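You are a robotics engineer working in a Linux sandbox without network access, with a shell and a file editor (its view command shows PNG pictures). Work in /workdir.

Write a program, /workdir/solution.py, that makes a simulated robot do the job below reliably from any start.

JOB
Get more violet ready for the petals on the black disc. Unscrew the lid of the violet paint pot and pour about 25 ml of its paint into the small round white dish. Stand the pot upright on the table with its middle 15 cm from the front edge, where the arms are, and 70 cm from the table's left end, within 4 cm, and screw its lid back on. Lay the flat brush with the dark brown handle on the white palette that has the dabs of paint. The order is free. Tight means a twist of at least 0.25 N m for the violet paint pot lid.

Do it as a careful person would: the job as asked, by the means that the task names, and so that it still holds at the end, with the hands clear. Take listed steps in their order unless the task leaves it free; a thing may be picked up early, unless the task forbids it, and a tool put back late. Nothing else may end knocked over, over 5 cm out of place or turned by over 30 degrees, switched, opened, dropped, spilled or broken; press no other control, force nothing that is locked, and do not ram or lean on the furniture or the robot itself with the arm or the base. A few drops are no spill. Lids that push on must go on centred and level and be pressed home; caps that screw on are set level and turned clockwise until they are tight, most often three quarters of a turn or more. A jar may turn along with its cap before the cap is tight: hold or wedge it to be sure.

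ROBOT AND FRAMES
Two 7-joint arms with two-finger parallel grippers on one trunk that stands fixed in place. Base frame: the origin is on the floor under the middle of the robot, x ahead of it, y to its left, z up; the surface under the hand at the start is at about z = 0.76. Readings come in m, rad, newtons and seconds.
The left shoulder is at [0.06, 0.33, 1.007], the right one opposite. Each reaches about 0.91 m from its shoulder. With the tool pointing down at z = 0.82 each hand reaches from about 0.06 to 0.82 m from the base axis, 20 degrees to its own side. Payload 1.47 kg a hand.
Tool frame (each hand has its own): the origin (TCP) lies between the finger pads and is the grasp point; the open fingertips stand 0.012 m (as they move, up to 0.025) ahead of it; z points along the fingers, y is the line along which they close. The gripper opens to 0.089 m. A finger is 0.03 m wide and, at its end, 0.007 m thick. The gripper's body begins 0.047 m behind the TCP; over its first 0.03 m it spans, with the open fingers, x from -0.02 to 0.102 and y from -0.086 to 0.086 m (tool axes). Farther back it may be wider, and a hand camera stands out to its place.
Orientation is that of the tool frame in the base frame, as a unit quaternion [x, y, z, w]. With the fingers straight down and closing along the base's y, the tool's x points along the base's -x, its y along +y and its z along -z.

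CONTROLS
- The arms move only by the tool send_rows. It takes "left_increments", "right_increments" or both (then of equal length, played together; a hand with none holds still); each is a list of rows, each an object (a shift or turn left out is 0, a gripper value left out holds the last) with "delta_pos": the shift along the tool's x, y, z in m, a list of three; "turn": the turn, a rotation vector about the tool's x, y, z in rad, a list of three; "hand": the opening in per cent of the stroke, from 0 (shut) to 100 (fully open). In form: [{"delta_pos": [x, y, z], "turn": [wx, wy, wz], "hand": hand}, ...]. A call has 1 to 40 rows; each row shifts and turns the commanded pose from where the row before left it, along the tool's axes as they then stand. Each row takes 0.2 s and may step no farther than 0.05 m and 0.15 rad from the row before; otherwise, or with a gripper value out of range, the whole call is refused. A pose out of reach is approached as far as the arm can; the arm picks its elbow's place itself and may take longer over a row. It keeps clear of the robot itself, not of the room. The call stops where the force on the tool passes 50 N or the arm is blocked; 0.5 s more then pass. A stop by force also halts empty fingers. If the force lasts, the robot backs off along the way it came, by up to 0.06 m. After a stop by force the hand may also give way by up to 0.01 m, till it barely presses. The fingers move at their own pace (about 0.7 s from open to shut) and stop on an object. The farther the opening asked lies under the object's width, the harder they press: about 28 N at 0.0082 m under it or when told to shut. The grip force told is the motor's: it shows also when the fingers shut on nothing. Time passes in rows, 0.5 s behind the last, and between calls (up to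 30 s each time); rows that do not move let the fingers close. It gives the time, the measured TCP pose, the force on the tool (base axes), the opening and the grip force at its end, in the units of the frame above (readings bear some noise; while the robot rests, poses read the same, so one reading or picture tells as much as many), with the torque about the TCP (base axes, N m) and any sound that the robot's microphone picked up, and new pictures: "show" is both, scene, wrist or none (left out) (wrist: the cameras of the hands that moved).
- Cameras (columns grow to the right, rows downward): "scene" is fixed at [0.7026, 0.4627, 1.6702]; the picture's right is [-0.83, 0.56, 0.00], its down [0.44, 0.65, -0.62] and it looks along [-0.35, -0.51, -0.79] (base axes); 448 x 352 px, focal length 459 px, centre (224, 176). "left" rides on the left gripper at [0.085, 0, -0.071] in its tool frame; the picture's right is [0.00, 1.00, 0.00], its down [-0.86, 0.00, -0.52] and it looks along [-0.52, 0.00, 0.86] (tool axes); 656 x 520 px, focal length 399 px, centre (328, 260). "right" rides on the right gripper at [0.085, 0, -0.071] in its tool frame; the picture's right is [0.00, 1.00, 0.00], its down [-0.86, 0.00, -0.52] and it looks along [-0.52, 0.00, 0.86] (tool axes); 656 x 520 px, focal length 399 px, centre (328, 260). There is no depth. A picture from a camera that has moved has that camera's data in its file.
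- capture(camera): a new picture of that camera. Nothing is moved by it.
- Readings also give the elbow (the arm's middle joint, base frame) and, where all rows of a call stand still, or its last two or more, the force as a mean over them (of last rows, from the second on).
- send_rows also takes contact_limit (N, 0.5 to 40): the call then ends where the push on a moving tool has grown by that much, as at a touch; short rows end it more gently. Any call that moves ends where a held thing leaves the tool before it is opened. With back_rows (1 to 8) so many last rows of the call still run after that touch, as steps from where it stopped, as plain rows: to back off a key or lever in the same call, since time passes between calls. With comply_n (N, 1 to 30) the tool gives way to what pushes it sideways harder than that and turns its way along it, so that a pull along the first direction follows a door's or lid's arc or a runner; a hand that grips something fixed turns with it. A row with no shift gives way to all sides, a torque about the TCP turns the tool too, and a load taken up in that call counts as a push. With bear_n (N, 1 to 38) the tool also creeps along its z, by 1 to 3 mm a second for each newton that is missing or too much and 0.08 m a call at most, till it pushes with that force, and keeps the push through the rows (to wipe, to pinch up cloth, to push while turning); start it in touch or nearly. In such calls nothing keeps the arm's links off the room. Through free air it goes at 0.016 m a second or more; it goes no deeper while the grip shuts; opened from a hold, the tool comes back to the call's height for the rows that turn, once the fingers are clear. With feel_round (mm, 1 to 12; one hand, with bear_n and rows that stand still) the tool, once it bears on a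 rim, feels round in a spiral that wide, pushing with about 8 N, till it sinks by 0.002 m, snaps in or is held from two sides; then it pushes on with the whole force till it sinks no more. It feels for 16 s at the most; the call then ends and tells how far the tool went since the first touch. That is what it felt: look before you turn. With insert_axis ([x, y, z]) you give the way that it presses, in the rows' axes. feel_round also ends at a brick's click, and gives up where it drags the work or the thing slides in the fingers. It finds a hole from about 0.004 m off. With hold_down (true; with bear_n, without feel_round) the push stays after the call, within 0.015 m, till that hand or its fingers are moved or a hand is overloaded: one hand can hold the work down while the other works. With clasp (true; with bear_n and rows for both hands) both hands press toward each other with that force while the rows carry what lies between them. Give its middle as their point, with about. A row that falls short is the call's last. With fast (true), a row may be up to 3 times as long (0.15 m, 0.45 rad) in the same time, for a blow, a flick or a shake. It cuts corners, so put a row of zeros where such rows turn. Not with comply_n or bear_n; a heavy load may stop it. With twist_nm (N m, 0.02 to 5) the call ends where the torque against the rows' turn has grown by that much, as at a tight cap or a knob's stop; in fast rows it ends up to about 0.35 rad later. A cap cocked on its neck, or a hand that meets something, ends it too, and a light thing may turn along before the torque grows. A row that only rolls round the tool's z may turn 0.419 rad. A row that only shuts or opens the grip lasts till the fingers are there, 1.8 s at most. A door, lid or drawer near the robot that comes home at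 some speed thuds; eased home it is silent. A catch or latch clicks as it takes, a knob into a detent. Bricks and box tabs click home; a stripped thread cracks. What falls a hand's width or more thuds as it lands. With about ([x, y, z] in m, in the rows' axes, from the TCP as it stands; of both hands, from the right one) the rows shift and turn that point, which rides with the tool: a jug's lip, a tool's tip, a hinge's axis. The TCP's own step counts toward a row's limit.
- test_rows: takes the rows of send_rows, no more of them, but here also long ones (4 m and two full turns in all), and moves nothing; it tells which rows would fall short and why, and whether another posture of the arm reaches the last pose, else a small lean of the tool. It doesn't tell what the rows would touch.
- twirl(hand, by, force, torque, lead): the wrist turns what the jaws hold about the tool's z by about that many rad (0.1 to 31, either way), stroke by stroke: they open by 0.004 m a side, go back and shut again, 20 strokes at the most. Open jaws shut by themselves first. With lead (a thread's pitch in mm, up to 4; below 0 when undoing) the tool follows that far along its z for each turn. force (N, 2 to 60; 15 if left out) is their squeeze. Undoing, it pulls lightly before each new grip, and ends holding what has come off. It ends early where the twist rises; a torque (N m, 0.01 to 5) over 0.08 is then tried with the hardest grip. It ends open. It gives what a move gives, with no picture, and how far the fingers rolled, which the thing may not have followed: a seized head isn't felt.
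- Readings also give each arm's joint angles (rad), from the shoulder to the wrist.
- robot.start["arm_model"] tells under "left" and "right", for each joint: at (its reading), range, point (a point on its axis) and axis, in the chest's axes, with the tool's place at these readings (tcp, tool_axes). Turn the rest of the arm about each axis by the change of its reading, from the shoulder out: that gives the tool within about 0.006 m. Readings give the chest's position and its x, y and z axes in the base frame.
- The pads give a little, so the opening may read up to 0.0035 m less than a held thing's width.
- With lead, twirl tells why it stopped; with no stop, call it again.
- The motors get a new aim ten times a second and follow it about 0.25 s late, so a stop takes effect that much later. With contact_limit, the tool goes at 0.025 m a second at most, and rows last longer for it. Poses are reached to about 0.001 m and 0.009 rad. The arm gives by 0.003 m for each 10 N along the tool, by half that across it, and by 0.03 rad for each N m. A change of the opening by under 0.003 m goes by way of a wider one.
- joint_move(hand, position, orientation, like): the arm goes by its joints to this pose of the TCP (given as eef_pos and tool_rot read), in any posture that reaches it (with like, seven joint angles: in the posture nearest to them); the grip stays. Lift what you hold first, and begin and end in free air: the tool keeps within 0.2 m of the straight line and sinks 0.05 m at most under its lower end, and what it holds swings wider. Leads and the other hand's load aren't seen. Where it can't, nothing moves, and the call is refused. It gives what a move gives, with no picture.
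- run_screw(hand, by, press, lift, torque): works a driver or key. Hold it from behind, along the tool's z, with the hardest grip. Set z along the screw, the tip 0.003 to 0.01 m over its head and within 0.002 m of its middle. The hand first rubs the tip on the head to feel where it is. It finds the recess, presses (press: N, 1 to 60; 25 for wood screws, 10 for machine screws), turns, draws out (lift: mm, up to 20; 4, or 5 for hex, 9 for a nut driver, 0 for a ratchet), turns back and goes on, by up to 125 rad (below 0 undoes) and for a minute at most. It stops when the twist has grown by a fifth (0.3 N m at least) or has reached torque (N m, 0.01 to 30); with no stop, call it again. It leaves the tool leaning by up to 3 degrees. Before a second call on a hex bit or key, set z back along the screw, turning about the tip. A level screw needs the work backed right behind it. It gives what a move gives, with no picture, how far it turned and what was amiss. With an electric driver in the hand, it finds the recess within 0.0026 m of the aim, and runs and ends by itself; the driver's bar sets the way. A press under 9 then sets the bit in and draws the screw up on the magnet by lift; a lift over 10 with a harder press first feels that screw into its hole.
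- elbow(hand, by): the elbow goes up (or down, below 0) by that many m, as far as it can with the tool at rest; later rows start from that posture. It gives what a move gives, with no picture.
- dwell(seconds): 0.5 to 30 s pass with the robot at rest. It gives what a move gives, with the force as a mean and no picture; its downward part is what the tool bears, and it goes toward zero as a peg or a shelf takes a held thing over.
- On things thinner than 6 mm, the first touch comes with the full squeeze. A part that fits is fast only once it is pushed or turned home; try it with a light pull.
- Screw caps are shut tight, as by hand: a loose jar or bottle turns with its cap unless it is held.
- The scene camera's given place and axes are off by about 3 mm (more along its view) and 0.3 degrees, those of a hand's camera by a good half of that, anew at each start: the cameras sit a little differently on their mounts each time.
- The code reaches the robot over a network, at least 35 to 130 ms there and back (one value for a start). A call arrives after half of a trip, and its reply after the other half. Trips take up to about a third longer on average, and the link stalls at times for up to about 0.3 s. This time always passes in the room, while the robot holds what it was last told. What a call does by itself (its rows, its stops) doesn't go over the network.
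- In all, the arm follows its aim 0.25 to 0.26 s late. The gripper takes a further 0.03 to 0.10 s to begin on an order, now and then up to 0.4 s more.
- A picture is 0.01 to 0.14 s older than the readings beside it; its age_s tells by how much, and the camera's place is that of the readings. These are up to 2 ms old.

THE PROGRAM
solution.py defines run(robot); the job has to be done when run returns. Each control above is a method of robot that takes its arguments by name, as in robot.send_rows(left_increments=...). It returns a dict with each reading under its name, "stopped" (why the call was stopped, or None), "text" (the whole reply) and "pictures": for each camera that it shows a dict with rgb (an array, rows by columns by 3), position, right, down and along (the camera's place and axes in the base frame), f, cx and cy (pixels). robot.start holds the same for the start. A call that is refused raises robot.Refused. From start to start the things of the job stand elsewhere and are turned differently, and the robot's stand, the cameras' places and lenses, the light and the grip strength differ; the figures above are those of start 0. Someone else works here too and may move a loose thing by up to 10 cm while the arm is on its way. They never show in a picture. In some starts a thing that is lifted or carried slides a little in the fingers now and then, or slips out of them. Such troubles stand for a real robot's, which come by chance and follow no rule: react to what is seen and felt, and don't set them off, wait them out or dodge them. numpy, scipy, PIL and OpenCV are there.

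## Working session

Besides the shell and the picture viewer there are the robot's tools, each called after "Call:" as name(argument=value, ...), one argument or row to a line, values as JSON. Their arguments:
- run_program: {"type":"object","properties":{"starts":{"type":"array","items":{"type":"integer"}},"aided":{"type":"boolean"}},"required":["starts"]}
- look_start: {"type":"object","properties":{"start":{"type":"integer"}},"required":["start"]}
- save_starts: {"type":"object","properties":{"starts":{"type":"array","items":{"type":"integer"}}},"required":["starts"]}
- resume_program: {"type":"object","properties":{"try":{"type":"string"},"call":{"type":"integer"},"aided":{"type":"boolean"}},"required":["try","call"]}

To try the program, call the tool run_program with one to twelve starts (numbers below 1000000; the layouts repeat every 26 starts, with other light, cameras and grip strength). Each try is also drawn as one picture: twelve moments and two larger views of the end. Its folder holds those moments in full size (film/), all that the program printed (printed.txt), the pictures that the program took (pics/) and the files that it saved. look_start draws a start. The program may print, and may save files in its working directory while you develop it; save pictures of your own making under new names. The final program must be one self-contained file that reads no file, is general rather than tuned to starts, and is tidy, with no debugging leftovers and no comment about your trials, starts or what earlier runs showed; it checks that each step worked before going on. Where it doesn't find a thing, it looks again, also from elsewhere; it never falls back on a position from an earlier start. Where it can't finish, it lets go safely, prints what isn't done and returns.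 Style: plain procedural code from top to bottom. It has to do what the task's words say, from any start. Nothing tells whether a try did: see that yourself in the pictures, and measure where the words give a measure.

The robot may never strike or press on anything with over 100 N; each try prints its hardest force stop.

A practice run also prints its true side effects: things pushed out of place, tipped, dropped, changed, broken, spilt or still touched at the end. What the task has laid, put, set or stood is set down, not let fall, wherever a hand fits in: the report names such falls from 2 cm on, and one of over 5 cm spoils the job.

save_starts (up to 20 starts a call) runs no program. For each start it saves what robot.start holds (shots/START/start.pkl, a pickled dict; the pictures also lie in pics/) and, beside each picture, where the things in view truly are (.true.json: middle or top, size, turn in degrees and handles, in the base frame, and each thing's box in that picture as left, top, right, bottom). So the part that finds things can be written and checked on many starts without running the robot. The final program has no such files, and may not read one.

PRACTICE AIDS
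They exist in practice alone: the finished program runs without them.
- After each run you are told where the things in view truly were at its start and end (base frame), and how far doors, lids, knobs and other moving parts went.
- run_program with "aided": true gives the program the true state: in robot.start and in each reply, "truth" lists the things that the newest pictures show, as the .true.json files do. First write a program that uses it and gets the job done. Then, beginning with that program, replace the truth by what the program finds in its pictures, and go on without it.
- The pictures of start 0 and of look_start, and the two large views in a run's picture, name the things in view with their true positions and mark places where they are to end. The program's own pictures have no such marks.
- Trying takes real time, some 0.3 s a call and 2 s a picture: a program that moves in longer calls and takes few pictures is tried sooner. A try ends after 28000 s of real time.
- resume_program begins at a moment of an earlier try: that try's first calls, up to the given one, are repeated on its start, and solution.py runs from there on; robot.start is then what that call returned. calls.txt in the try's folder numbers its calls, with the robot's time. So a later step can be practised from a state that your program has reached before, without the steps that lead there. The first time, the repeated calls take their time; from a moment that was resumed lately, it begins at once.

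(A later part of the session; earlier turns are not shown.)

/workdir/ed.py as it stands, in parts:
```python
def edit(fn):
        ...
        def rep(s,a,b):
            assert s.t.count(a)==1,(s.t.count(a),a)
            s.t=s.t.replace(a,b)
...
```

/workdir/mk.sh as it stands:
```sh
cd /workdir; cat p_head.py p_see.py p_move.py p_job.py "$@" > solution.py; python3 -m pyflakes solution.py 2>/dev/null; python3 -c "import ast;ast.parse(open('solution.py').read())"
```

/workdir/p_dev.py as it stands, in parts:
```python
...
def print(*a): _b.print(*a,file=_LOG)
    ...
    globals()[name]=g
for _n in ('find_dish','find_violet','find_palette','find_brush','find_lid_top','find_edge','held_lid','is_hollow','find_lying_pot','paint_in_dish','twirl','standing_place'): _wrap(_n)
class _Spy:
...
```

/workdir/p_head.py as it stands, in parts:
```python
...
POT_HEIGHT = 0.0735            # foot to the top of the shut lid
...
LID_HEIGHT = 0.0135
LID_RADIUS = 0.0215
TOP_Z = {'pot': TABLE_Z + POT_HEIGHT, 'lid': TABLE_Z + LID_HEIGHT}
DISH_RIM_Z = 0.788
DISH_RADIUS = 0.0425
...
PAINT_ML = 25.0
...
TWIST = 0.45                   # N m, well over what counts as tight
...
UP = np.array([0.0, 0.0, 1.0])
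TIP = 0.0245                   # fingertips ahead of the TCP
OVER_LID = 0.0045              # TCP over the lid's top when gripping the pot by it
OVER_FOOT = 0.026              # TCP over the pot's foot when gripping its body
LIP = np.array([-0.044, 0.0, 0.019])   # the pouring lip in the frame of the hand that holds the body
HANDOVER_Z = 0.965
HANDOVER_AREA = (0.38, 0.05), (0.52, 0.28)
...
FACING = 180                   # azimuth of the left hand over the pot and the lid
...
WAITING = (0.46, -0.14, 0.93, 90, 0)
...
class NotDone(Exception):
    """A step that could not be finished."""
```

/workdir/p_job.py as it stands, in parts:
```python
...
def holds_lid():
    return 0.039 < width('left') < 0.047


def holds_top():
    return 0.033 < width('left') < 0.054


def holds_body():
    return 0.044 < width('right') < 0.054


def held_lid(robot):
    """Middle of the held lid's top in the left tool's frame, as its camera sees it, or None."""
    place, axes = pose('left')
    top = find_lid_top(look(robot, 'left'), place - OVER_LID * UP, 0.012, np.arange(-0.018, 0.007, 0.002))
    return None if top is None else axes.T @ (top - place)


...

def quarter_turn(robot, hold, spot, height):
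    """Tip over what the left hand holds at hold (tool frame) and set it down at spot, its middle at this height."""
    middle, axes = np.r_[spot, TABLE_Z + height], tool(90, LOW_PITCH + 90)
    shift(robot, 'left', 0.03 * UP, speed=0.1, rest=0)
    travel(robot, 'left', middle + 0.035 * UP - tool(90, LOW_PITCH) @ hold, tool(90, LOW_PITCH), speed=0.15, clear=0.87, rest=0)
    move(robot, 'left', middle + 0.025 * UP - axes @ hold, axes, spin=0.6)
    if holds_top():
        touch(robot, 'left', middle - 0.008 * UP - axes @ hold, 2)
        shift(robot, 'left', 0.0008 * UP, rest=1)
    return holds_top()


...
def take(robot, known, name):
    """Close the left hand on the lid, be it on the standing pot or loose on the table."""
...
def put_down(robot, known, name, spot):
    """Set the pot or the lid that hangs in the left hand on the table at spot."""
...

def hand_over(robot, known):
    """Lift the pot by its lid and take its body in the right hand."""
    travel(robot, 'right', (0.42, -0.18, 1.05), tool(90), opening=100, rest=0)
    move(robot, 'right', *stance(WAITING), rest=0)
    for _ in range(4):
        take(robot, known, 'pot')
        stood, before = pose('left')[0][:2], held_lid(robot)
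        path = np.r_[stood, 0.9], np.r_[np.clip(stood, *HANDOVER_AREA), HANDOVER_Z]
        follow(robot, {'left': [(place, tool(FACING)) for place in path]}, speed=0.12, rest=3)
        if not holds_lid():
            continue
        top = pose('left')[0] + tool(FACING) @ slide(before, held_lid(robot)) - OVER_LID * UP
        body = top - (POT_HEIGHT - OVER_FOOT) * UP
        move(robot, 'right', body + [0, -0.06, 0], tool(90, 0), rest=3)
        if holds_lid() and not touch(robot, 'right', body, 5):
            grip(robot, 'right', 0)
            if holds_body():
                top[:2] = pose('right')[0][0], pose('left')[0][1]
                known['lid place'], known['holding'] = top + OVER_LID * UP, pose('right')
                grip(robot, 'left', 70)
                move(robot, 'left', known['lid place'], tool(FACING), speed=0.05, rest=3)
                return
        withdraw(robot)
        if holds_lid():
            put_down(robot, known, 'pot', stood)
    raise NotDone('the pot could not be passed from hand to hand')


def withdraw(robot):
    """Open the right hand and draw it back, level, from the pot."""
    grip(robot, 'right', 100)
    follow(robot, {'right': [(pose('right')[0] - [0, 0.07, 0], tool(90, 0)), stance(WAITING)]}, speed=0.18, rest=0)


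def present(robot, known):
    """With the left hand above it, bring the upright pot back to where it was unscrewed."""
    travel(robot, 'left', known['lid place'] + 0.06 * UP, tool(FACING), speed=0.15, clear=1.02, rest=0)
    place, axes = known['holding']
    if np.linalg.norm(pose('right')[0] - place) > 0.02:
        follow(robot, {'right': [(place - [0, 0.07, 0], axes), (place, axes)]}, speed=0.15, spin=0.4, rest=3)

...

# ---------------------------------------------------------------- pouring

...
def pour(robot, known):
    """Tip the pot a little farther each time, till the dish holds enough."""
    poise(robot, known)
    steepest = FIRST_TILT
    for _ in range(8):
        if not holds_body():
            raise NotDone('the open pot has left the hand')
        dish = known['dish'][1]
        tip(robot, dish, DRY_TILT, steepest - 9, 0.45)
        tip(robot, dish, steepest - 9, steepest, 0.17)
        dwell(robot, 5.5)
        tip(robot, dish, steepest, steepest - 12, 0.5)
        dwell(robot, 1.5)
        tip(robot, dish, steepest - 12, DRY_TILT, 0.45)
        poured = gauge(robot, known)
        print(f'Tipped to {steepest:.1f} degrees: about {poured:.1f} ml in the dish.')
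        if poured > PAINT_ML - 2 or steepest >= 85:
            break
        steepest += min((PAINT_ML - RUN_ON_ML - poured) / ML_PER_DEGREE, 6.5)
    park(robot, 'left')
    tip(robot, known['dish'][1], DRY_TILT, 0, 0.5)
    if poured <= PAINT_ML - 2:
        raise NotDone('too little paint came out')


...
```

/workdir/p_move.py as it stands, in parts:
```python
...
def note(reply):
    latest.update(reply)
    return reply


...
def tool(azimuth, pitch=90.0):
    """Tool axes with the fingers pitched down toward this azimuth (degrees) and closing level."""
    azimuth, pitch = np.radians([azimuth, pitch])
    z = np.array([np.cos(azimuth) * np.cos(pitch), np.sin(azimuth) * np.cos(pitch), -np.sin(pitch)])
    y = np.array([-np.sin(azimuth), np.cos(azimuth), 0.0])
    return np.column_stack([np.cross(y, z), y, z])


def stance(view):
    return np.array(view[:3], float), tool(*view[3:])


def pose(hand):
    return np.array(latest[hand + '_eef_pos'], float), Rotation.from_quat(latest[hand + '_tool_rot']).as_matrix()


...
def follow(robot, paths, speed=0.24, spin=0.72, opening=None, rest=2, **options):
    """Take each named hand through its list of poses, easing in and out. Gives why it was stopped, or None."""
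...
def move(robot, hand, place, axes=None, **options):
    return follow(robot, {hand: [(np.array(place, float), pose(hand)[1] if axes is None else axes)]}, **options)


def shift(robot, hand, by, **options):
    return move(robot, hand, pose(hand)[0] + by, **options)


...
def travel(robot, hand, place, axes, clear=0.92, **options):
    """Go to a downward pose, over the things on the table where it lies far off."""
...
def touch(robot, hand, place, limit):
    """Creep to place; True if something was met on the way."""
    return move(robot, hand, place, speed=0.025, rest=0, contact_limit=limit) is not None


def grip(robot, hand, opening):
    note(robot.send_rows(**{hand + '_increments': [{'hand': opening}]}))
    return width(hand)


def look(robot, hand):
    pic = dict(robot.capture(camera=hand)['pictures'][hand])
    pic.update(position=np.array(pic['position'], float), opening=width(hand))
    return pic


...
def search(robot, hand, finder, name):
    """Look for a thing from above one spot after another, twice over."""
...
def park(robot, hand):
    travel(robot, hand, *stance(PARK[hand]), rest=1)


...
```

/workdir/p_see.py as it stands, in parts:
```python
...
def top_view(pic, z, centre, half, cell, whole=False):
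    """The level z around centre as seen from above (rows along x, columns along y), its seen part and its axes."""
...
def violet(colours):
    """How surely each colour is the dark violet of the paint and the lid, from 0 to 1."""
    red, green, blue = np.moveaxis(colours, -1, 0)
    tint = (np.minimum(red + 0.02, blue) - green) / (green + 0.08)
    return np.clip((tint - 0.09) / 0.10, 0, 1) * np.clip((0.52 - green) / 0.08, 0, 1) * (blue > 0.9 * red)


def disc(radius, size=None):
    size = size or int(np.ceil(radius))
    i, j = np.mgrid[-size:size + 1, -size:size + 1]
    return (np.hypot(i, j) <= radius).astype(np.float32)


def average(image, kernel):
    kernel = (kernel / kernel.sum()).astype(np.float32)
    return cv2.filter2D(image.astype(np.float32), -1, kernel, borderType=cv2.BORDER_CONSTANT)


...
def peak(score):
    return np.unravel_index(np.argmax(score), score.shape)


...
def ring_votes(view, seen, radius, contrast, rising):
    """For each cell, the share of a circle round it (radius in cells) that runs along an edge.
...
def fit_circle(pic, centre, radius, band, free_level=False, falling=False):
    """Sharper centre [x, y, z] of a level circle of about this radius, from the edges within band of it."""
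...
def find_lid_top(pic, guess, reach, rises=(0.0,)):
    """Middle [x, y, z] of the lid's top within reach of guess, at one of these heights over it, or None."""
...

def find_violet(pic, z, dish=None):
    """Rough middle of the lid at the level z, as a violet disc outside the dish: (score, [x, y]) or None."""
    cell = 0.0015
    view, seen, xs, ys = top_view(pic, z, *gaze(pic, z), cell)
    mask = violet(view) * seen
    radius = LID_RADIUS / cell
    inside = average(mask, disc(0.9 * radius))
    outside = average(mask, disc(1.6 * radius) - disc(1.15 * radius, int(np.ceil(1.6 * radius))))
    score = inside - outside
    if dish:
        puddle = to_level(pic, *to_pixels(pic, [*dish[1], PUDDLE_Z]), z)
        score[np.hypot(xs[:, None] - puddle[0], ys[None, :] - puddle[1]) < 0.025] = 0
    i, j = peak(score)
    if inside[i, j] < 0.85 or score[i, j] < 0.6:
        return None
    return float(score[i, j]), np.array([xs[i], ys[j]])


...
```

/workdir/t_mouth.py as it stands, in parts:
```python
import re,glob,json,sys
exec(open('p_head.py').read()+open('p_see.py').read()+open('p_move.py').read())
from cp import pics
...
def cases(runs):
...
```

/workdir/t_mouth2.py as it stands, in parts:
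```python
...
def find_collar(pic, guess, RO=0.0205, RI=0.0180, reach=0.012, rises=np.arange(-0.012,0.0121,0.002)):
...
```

View /workdir/v/a.png

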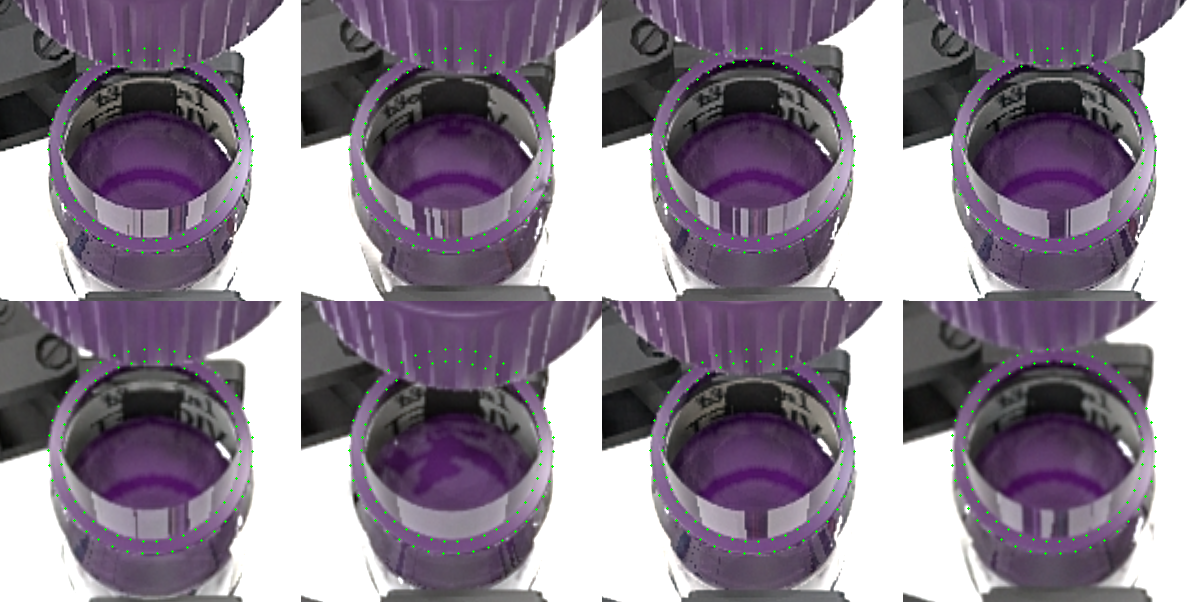

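```bash
cd /workdir && ls runs | tr '\n' ' '; for d in 010_start46 009_start50; do echo == $d; grep -n -i -B3 -A2 'left the\|slipp\|no longer\|lost' runs/$d/log.txt | cut -c1-260 | head -14; done
```

```text
003_start1 004_start1 005_start1 006_start0 006_start10 006_start11 006_start12 006_start2 006_start3 006_start4 006_start5 006_start6 006_start7 006_start8 006_start9 007_start1 007_start22 007_start6 007_start8 008_start1 008_start22 008_start6 008_start8 009_start42 009_start50 009_start51 009_start52 010_start43 010_start46 010_start56 010_start59 011_start46 012_start46 013_start60 013_start61 013_start62 013_start63 013_start64 013_start65 013_start66 013_start67 == 010_start46
73-#45 [132|292] shift<unscrew L[0.4207, 0.2007, 1.0249] az-43 q4 2.20 q7 2.59 w0.0437 F1
74-#46 [133|294] lay_lid_aside<open_pot L[0.4207, 0.2006, 1.0246] az-43 q4 2.21 q7 2.59 w0.0437 F1
75-#47 [136|302] lay_lid_aside<open_pot R[0.46, -0.1405, 0.9301] az90 q4 2.33 q7 0.45 w0.0494 F2
76:#48 [142|314] travel<put_down L[0.4195, 0.2001, 0.8188] az-174 q4 2.55 q7 0.45 w0.0001 F1 !! stopped in row 24 (left hand): the held thing left the tool; the commanded pose is now the measured one
77-#49 [143|317] grip<put_down L[0.4195, 0.2, 0.8187] az-174 q4 2.55 q7 0.45 w0.0662 F1
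78-#50 [144|320] shift<put_down L[0.4197, 0.2001, 0.8891] az-174 q4 2.48 q7 0.41 w0.0662 F1
--
251-Not done (shut pot): the lid would not screw tight
252-#164 [1167|3190] lay_lid_aside<hand_back L[0.4156, 0.1967, 1.0357] az13 q4 2.12 q7 2.98 w0.0435 F1
253-#165 [1170|3199] lay_lid_aside<hand_back R[0.4589, -0.1409, 0.93] az90 q4 2.34 q7 0.45 w0.0489 F1
254:#166 [1174|3209] travel<put_down L[0.4173, 0.1981, 0.9383] az-70 q4 2.36 q7 1.67 w0.0 F0 !! heard: thud stopped in row 18 (left hand): the held thing left the tool; the commanded pose is now the measured one
255-#167 [1175|3211] grip<put_down L[0.4174, 0.198, 0.9385] az-70 q4 2.35 q7 1.67 w0.0663 F1
256-#168 [1177|3214] shift<put_down L[0.4171, 0.1974, 1.0095] az-70 q4 2.21 q7 1.71 w0.0663 F0
== 009_start50
148-#98 pic left
149-  find_dish -> None
150-#99 [274|808] tip<pour R[0.2535, -0.036, 0.8968] az140 q4 2.29 q7 0.19 w0.048 F2
151:#100 [281|856] travel<search L[0.3007, 0.1497, 1.0866] az99 q4 2.29 q7 -0.41 w0.0001 F1 !! heard: thud stopped in row 31 (left hand): the held thing left the tool; the commanded pose is now the measured one
152-#101 pic left
153-  find_dish -> None
--
208-#135 [358|1625] paint_job R[0.4183, 0.1302, 0.908] az90 q4 2.31 q7 0.71 w0.048 F1
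209-#136 pic right
210-#137 [361|1637] travel<screw_on L[0.4175, 0.1352, 1.0206] az-50 q4 2.01 q7 -2.55 w0.0001 F1
211:Not done: the lid has left the hand
212-#138 [366|1653] travel<park L[0.3389, 0.4006, 1.1193] az45 q4 2.03 q7 -1.44 w0.0001 F1
213-#139 [367|1662] grip<view_palette R[0.4184, 0.13, 0.9079] az90 q4 2.31 q7 0.71 w0.089 F1 !! heard: thud
```

```bash
cd /workdir && cat > t_mouth3.py <<'EOF'
from t_mouth2 import *
for RO,RI in ((0.0215,0.0185),(0.0215,0.019),(0.0218,0.0188)):
  print(RO,RI)
  for d,pic,l,r,end,lid in cases(['013']):
    g=np.r_[r[:2],r[2]-0.026+0.0735-0.0135]
    s,c0,c,ci=find_collar(pic,g,RO,RI)
    off=lid[:2]-l[:2]
    print(d[-2:],round(s,2),'grid',np.round((c0-g)*1e3,1),'outer',np.round((c-g)*1e3,1),'inner',np.round((ci-g)*1e3,1),'aim-end',np.round((c[:2]-off-end[:2])*1e3,1),np.round((ci[:2]-off-end[:2])*1e3,1))
EOF
python3 t_mouth3.py; grep 'take<shut_pot\|grip<take' runs/013_start6[0-3]/log.txt | cut -c1-110
```

```text
0.0215 0.0185
60 0.54 grid [2. 1. 0.] outer [ 2.1  1.4 -0.5] inner [2.2 1.4 0.3] aim-end [ 4.4 -0.3] [ 4.5 -0.3]
61 0.51 grid [ 0.   0.5 -2. ] outer [-0.4  0.6 -2.9] inner [-0.9  0.3 -3.7] aim-end [0.9 0.1] [ 0.4 -0.2]
62 0.57 grid [ 1.5  0.5 -4. ] outer [ 2.5  0.9 -3. ] inner [ 2.4  1.  -2.2] aim-end [5.  1.8] [4.9 1.9]
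63 0.54 grid [ 1.5  0.5 -4. ] outer [ 2.4  0.5 -2. ] inner [ 3.1  0.6 -0.3] aim-end [2.9 0. ] [3.6 0.1]
64 0.53 grid [-2. -1. -4.] outer [-0.9 -0.7 -2. ] inner [-1.5 -1.  -2.8] aim-end [2.4 0.2] [ 1.8 -0.1]
65 0.49 grid [1.  0.5 2. ] outer [1.8 0.7 3.4] inner [1.3 0.5 2.3] aim-end [-1.7  1.4] [-2.2  1.2]
66 0.55 grid [ 3.5 -0.5  0. ] outer [ 3.4 -0.2 -0.3] inner [ 3.8 -0.2  0.5] aim-end [1.8 1.7] [2.2 1.7]
67 0.6 grid [ 0.5 -4.  -4. ] outer [ 0.8 -3.8 -3.2] inner [ 0.4 -3.9 -3.6] aim-end [3.7 0.7] [3.3 0.6]
0.0215 0.019
60 0.56 grid [ 1.   1.5 -2. ] outer [ 2.1  1.4 -0.5] inner [-0.1  1.4 -3.8] aim-end [ 4.4 -0.3] [ 2.2 -0.3]
61 0.53 grid [-1.5  0.5 -4. ] outer [-0.6  0.6 -3.1] inner [-3.   0.3 -7.3] aim-end [0.7 0.1] [-1.7 -0.2]
62 0.61 grid [ 0.5  1.  -6. ] outer [ 2.4  1.  -3.1] inner [ 0.2  1.  -6.2] aim-end [4.9 1.9] [2.7 1.9]
63 0.58 grid [ 2.   0.5 -2. ] outer [ 2.5  0.6 -1.9] inner [ 0.9  0.6 -4.1] aim-end [3.  0.1] [1.4 0.1]
64 0.56 grid [-2.5 -1.  -4. ] outer [-1.1 -0.7 -2.2] inner [-3.9 -1.1 -7.1] aim-end [2.2 0.2] [-0.6 -0.2]
65 0.5 grid [1. 1. 2.] outer [1.9 0.7 3.4] inner [-0.4  0.6 -0.5] aim-end [-1.6  1.4] [-3.9  1.3]
66 0.57 grid [ 2.5 -0.5 -2. ] outer [ 3.4 -0.2 -0.4] inner [ 1.7 -0.2 -3.3] aim-end [1.8 1.7] [0.1 1.7]
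67 0.62 grid [-1. -4. -6.] outer [ 0.7 -3.8 -3.3] inner [-1.8 -3.9 -7.6] aim-end [3.6 0.7] [1.1 0.6]
0.0218 0.0188
60 0.53 grid [ 0.2  1.2 -4. ] outer [ 0.9  1.4 -2.6] inner [ 0.8  1.3 -2.3] aim-end [ 3.2 -0.3] [ 3.1 -0.4]
61 0.51 grid [-2.3  0.2 -6. ] outer [-1.7  0.6 -5.1] inner [-2.4  0.2 -6.2] aim-end [-0.4  0.1] [-1.1 -0.3]
62 0.59 grid [ 1.7  1.2 -4. ] outer [ 1.6  1.  -4.7] inner [ 1.1  1.  -4.6] aim-end [4.1 1.9] [3.6 1.9]
63 0.56 grid [ 1.2  0.2 -4. ] outer [ 1.2  0.5 -4.1] inner [ 1.8  0.6 -2.6] aim-end [1.7 0. ] [2.3 0.1]
64 0.53 grid [-3.3 -0.8 -6. ] outer [-1.8 -0.8 -3.7] inner [-3.  -1.1 -5.4] aim-end [1.5 0.1] [ 0.3 -0.2]
65 0.49 grid [-0.3  0.7  0. ] outer [0.7 0.7 1.3] inner [0.1 0.5 0.3] aim-end [-2.8  1.4] [-3.4  1.2]
66 0.55 grid [ 2.7 -0.3 -2. ] outer [ 2.3 -0.2 -2.5] inner [ 2.5 -0.2 -1.8] aim-end [0.7 1.7] [0.9 1.7]
67 0.61 grid [-0.8 -4.3 -6. ] outer [-0.4 -3.8 -5.4] inner [-1.1 -4.  -6.3] aim-end [2.5 0.7] [1.8 0.5]
runs/013_start60/log.txt:#33 [83|157] grip<take L[0.4226, 0.1506, 0.8384] az180 q4 2.46 q7 0.45 w0.0438 F3
runs/013_start60/log.txt:#84 [226|908] take<shut_pot L[0.4244, 0.1537, 0.8138] az180 q4 2.48 q7 0.44 w0.0592 F
runs/013_start60/log.txt:#88 [231|922] grip<take L[0.4239, 0.154, 0.7844] az-180 q4 2.49 q7 0.45 w0.0435 F1
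runs/013_start60/log.txt:#113 [298|1046] grip<take L[0.3387, 0.0295, 0.8382] az180 q4 2.44 q7 0.83 w0.0432 F1
runs/013_start61/log.txt:#33 [84|158] grip<take L[0.417, 0.2527, 0.8394] az180 q4 2.60 q7 0.18 w0.0438 F0
runs/013_start61/log.txt:#85 [236|940] take<shut_pot L[0.415, 0.2549, 0.8144] az180 q4 2.62 q7 0.15 w0.0582 F1
runs/013_start61/log.txt:#89 [242|950] grip<take L[0.4157, 0.2535, 0.7845] az180 q4 2.63 q7 0.24 w0.0434 F1
runs/013_start62/log.txt:#33 [84|169] grip<take L[0.472, 0.1501, 0.8382] az180 q4 2.29 q7 0.41 w0.0435 F1
runs/013_start62/log.txt:#84 [226|924] take<shut_pot L[0.4712, 0.1492, 0.814] az-180 q4 2.32 q7 0.37 w0.0589 F
runs/013_start62/log.txt:#88 [231|942] grip<take L[0.4735, 0.1508, 0.7842] az-180 q4 2.32 q7 0.34 w0.0433 F1
runs/013_start63/log.txt:#33 [85|174] grip<take L[0.4224, 0.1983, 0.8379] az-180 q4 2.52 q7 0.36 w0.043 F1
runs/013_start63/log.txt:#84 [230|980] take<shut_pot L[0.424, 0.1999, 0.8135] az180 q4 2.55 q7 0.35 w0.0589 F1
runs/013_start63/log.txt:#88 [235|992] grip<take L[0.4253, 0.1995, 0.7844] az180 q4 2.55 q7 0.32 w0.0431 F1
```

```bash
cd /workdir && cp p_*.py old/ && cat ed.py && python3 - <<'EOF'
from ed import edit
with edit('p_head.py') as e:
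    e.rep("LID_RADIUS = 0.0215\n","LID_RADIUS = 0.0215\nNECK_RADIUS = 0.0187\n")
    e.rep("OVER_FOOT = 0.026 ","OVER_NECK = 0.075              # how far over its place on the pot the lid waits\nOVER_FOOT = 0.026 ")
with edit('p_see.py') as e:
    e.rep('''def find_violet(pic, z, dish=None):''','''def find_collar(pic, guess):
    """Middle [x, y, z] of the violet ring round the foot of the open pot's neck, near guess, or None."""
    cell, best = 0.0005, None
    outer, inner = LID_RADIUS / cell, NECK_RADIUS / cell
    ring = disc(outer - 0.5) - disc(inner + 0.5, int(np.ceil(outer - 0.5)))
    for z in guess[2] + np.arange(-0.012, 0.009, 0.002):
        view, seen, xs, ys = top_view(pic, z, guess, [LID_RADIUS + 0.018] * 2, cell, whole=True)
        votes = sum(ring_votes(view, seen, radius, 0.04, 1.0) for radius in (outer, inner)) / 2
        votes *= average(violet(view), ring)
        i, j = peak(votes)
        if best is None or votes[i, j] > best[0]:
            best = votes[i, j], [xs[i], ys[j], z]
    return fit_circle(pic, best[1], LID_RADIUS, 0.0009) if best[0] > 0.33 else None


def find_violet(pic, z, dish=None):''')
s=open('p_job.py').read()
a=s.index('def held_lid(robot):'); b=s.index('def quarter_turn(')
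s=s[:a]+'''def held_lid(pic, expected):
    """Middle of the lid's top in the left tool's frame, as seen between the fingers or else as expected."""
    place, axes = pose('left')
    top = find_lid_top(pic, place - OVER_LID * UP, 0.012, np.arange(-0.018, 0.007, 0.002))
    return expected if top is None else axes.T @ (top - place)


'''+s[b:]
a=s.index('def hand_over(robot, known):'); b=s.index('# ---------------------------------------------------------------- pouring')
s=s[:a]+'''def hand_over(robot, known):
    """Lift the pot by its lid and take its body in the right hand."""
    travel(robot, 'right', (0.42, -0.18, 1.05), tool(90), opening=100, rest=0)
    move(robot, 'right', *stance(WAITING), rest=0)
    for _ in range(4):
        take(robot, known, 'pot')
        stood, seat = pose('left')[0][:2], held_lid(look(robot, 'left'), OVER_LID * UP)
        path = np.r_[stood, 0.9], np.r_[np.clip(stood, *HANDOVER_AREA), HANDOVER_Z]
        follow(robot, {'left': [(place, tool(FACING)) for place in path]}, speed=0.12, rest=3)
        if not holds_lid():
            continue
        place = pose('left')[0] + tool(FACING) @ (held_lid(look(robot, 'left'), seat) - seat)
        body = place - (OVER_LID + POT_HEIGHT - OVER_FOOT) * UP
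        move(robot, 'right', body + [0, -0.06, 0], tool(90, 0), rest=3)
        if holds_lid() and not touch(robot, 'right', body, 5):
            grip(robot, 'right', 0)
            if holds_body():
                place[:2] = pose('right')[0][0], pose('left')[0][1]
                grip(robot, 'left', 70)
                move(robot, 'left', place, tool(FACING), speed=0.05, rest=3)
                known['lid place'], known['holding'] = pose('left')[0], pose('right')
                known['seat'] = held_lid(look(robot, 'left'), seat)
                return
        withdraw(robot)
        if holds_lid():
            put_down(robot, known, 'pot', stood)
    raise NotDone('the pot could not be passed from hand to hand')


def withdraw(robot):
    """Open the right hand and draw it back, level, from the pot."""
    grip(robot, 'right', 100)
    follow(robot, {'right': [(pose('right')[0] - [0, 0.07, 0], tool(90, 0)), stance(WAITING)]}, speed=0.18, rest=0)


def present(robot, known):
    """With the left hand above it, bring the upright pot back to where it was unscrewed. True if both got there."""
    if travel(robot, 'left', known['lid place'] + OVER_NECK * UP, tool(FACING), speed=0.15, clear=1.02):
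        return False
    place, axes = known['holding']
    return not follow(robot, {'right': [(place - [0, 0.07, 0], axes), (place, axes)]}, speed=0.15, spin=0.4, rest=3)


def twirl(robot, **options):
    """Turn the lid. Gives how far the fingers rolled and why they stopped."""
    reply = note(robot.twirl(hand='left', **options))
    rolled = re.search(r'fingers rolled: (-?[\\d.]+)', reply['text'])
    return abs(float(rolled.group(1))) if rolled else 0.0, reply['stopped'] or ''


def unscrew(robot, known):
    """Undo the lid till it comes off its thread."""
    for force in (40, 55, 60):
        if 'come off' in twirl(robot, by=-12, force=force, lead=-3)[1]:
            return
        grip(robot, 'left', 72)
        move(robot, 'left', known['lid place'], speed=0.05, rest=3)
    raise NotDone('the lid would not come off')


def clear_neck(robot, known):
    """Lift the loose lid off the neck, feeling for it there if it has slipped from the fingers."""
    for _ in range(4):
        if not holds_lid():
            grip(robot, 'left', 100)
            move(robot, 'left', known['lid place'] + 0.011 * UP, speed=0.05, rest=3)
            grip(robot, 'left', 0)
        bare = not holds_lid()
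        if bare:
            grip(robot, 'left', 72)
        move(robot, 'left', known['lid place'] + 0.06 * UP, speed=0.1, rest=0)
        if bare or holds_lid():
            return
    raise NotDone('the lid could not be lifted off the neck')


def lay_lid_aside(robot, known):
    """Lift the lid off, take the open pot out of the way and set the lid down where the pot stood."""
    clear_neck(robot, known)
    move(robot, 'right', *stance(WAITING), speed=0.18, spin=0.4, rest=0)
    known['lid'] = 1.0, known['home']
    if holds_lid():
        put_down(robot, known, 'lid', known['home'])


def open_pot(robot, known):
    unscrew(robot, known)
    lay_lid_aside(robot, known)


def seat_lid(robot, known):
    """Set the held lid over the neck, as the camera sees the two, and feel it into place. True if it is still held."""
    pic, axes = look(robot, 'left'), tool(FACING)
    expected = known['lid place'] + axes @ known['seat'] - LID_HEIGHT * UP
    collar = find_collar(pic, expected)
    if collar is not None:
        # Along x the right hand's fingers keep the pot in place.
        known['lid place'][1] += collar[1] - expected[1]
    held = held_lid(pic, known['seat'] + (TIP - LID_HEIGHT - OVER_LID) * UP)
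    place = known['lid place'] - axes @ (held - known['seat'])
    follow(robot, {'left': [(place + height * UP, axes) for height in (0.03, 0.016)]}, speed=0.08, rest=3)
    if holds_lid():
        note(robot.send_rows(left_increments=[{}, {}, {}], bear_n=8, feel_round=6))
    return holds_lid()


def tighten(robot):
    """Turn the seated lid on. True if it went well down its thread and then took the full twist."""
    rolled, why = 0.0, ''
    while not why and rolled < 20:
        more, why = twirl(robot, by=12, force=30, torque=TWIST, lead=3)
        rolled += max(more, 1.0)
    return 'torque asked' in why and rolled > 3.0


def shut_pot(robot, known):
    """Fetch the lid, set it on the neck and turn it till it is tight."""
    for _ in range(5):
        park(robot, 'left')
        move(robot, 'right', *stance(WAITING), speed=0.18, spin=0.4, rest=0)
        take(robot, known, 'lid')
        if not present(robot, known):
            continue
        if seat_lid(robot, known):
            if tighten(robot):
                return
            unscrew(robot, known)
        lay_lid_aside(robot, known)
    raise NotDone('the lid would not screw tight')


def hand_back(robot, known):
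    """Take the pot by its top in the left hand again and let it go with the right one."""
    for _ in range(3):
        grip(robot, 'left', 72)
        if np.linalg.norm(pose('right')[0] - known['holding'][0]) > 0.02 and not present(robot, known):
            continue
        travel(robot, 'left', known['lid place'], tool(FACING), speed=0.05, rest=3)
        off = tool(FACING) @ (held_lid(look(robot, 'left'), known['seat']) - known['seat'])
        shift(robot, 'left', off, speed=0.05, rest=3)
        grip(robot, 'left', 0)
        if holds_top() or not holds_body():
            withdraw(robot)
            return
    raise NotDone('the left hand gets no hold on the pot, which stays in the right one')


'''+s[b:]
open('p_job.py','w').write(s)
with edit('p_job.py') as e:
    e.rep("        print(f'Tipped to {steepest:.1f} degrees: about {poured:.1f} ml in the dish.')\n","")
    e.rep("""    if poured <= PAINT_ML - 2:
        raise NotDone('too little paint came out')""","""    if abs(poured - PAINT_ML) > 4:
        raise NotDone(f'the dish holds about {poured:.0f} ml')""")
with edit('p_dev.py') as e:
    e.rep("'find_edge','held_lid'","'find_edge','find_collar','held_lid'")
EOF
sh mk.sh p_dev.py
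cat > t_mouth4.py <<'EOF'
from t_mouth import *
import time
for d,pic,l,r,end,lid in cases(['013']):
    g=np.r_[r[:2],r[2]-0.026+0.0735-0.0135]
    t=time.time(); out=[]
    for dg in ([0,0,0],[0.004,0.012,0.004],[-0.004,-0.012,-0.003]):
        c=find_collar(pic,g+dg); out.append(None if c is None else np.round((c-g)*1e3,1))
    print(d,out,round(time.time()-t,1))
EOF
python3 t_mouth4.py
```

```text
def edit(fn):
    class E:
        def __enter__(s): s.t=open(fn).read(); return s
        def __exit__(s,*a):
            if a[0] is None: open(fn,'w').write(s.t)
        def rep(s,a,b):
            assert s.t.count(a)==1,(s.t.count(a),a)
            s.t=s.t.replace(a,b)
        def sub(s,a,b,new):
            i=s.t.index(a); k=s.t.index(b,i) if b else len(s.t)
            s.t=s.t[:i]+new+s.t[k:]
    return E()
013_start60 [array([2.3, 1.4, 0. ]), array([2.3, 1.4, 0. ]), array([ 1.8,  1.4, -1. ])] 6.4
013_start61 [array([-1. ,  0.6, -4. ]), array([-1. ,  0.6, -4. ]), array([-0.5,  0.6, -3. ])] 6.3
013_start62 [array([ 2.,  1., -4.]), array([ 2.,  1., -4.]), array([ 1.4,  1. , -5. ])] 6.9
013_start63 [array([ 2.4,  0.6, -2. ]), array([ 2.4,  0.6, -2. ]), array([ 1.9,  0.5, -3. ])] 6.2
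013_start64 [array([-2.3, -0.8, -4. ]), array([-2.3, -0.8, -4. ]), array([-1.6, -0.7, -3. ])] 6.6
013_start65 [array([1.1, 0.7, 2. ]), array([1.1, 0.7, 2. ]), array([1.6, 0.7, 3. ])] 6.7
013_start66 [array([ 2.5, -0.2, -2. ]), array([ 2.5, -0.2, -2. ]), array([ 3. , -0.2, -1. ])] 6.5
013_start67 [array([ 0.3, -3.8, -4. ]), array([ 0.3, -3.8, -4. ]), array([-0.2, -3.8, -5. ])] 6.2
```

```bash
cd /workdir && python3 - <<'EOF'
from ed import edit
with edit('p_job.py') as e:
    e.rep("held_lid(look(robot, 'left'), OVER_LID * UP)","held_lid(look(robot, 'left'), np.array([0, 0, OVER_LID]))")
    e.rep("known['seat'] + (TIP - LID_HEIGHT - OVER_LID) * UP)","known['seat'] + [0, 0, TIP - LID_HEIGHT - OVER_LID])")
EOF
cat > lg.sh <<'EOF'
# short digest of each try in a run: sh lg.sh 010
for d in /workdir/runs/$1_start*; do echo "== $(basename $d) $(grep '^#' $d/log.txt | grep -o '\[[0-9]*|[0-9]*\]' | tail -1) ml $(grep 'paint_in_dish' $d/log.txt | sed 's/.*(\([0-9]*\..\).*/\1/' | tr '\n' ' ') feel $(grep 'since the first' $d/log.txt | sed 's/.*first touch: \(\[[^]]*\]\).*/\1/' | tr '\n' ' ') $(grep 'twirl ->' $d/log.txt | sed 's/twirl ->//; s/it has come.*/off)/; s/the twist at the wrist rose.*/tight)/' | tr -s ' ' | tr -d '\n') down $(grep 'touch<put_down' $d/log.txt | sed 's/.*L\[[^]]*, \([0-9.]*\)\].*/\1/' | tr '\n' ' ')"
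grep -v '^#\|^  ' $d/log.txt; grep 'find_collar -> None' $d/log.txt
grep '!!' $d/log.txt | grep -v 'force on the tool changed by as much as was asked\|come off its thread\|rose to the torque asked\|since the first touch' | cut -c1-200 | head -${2:-5}; cat $d/printed.txt | tail -5; done
EOF
sh mk.sh p_dev.py
```

```text
(no output)
```

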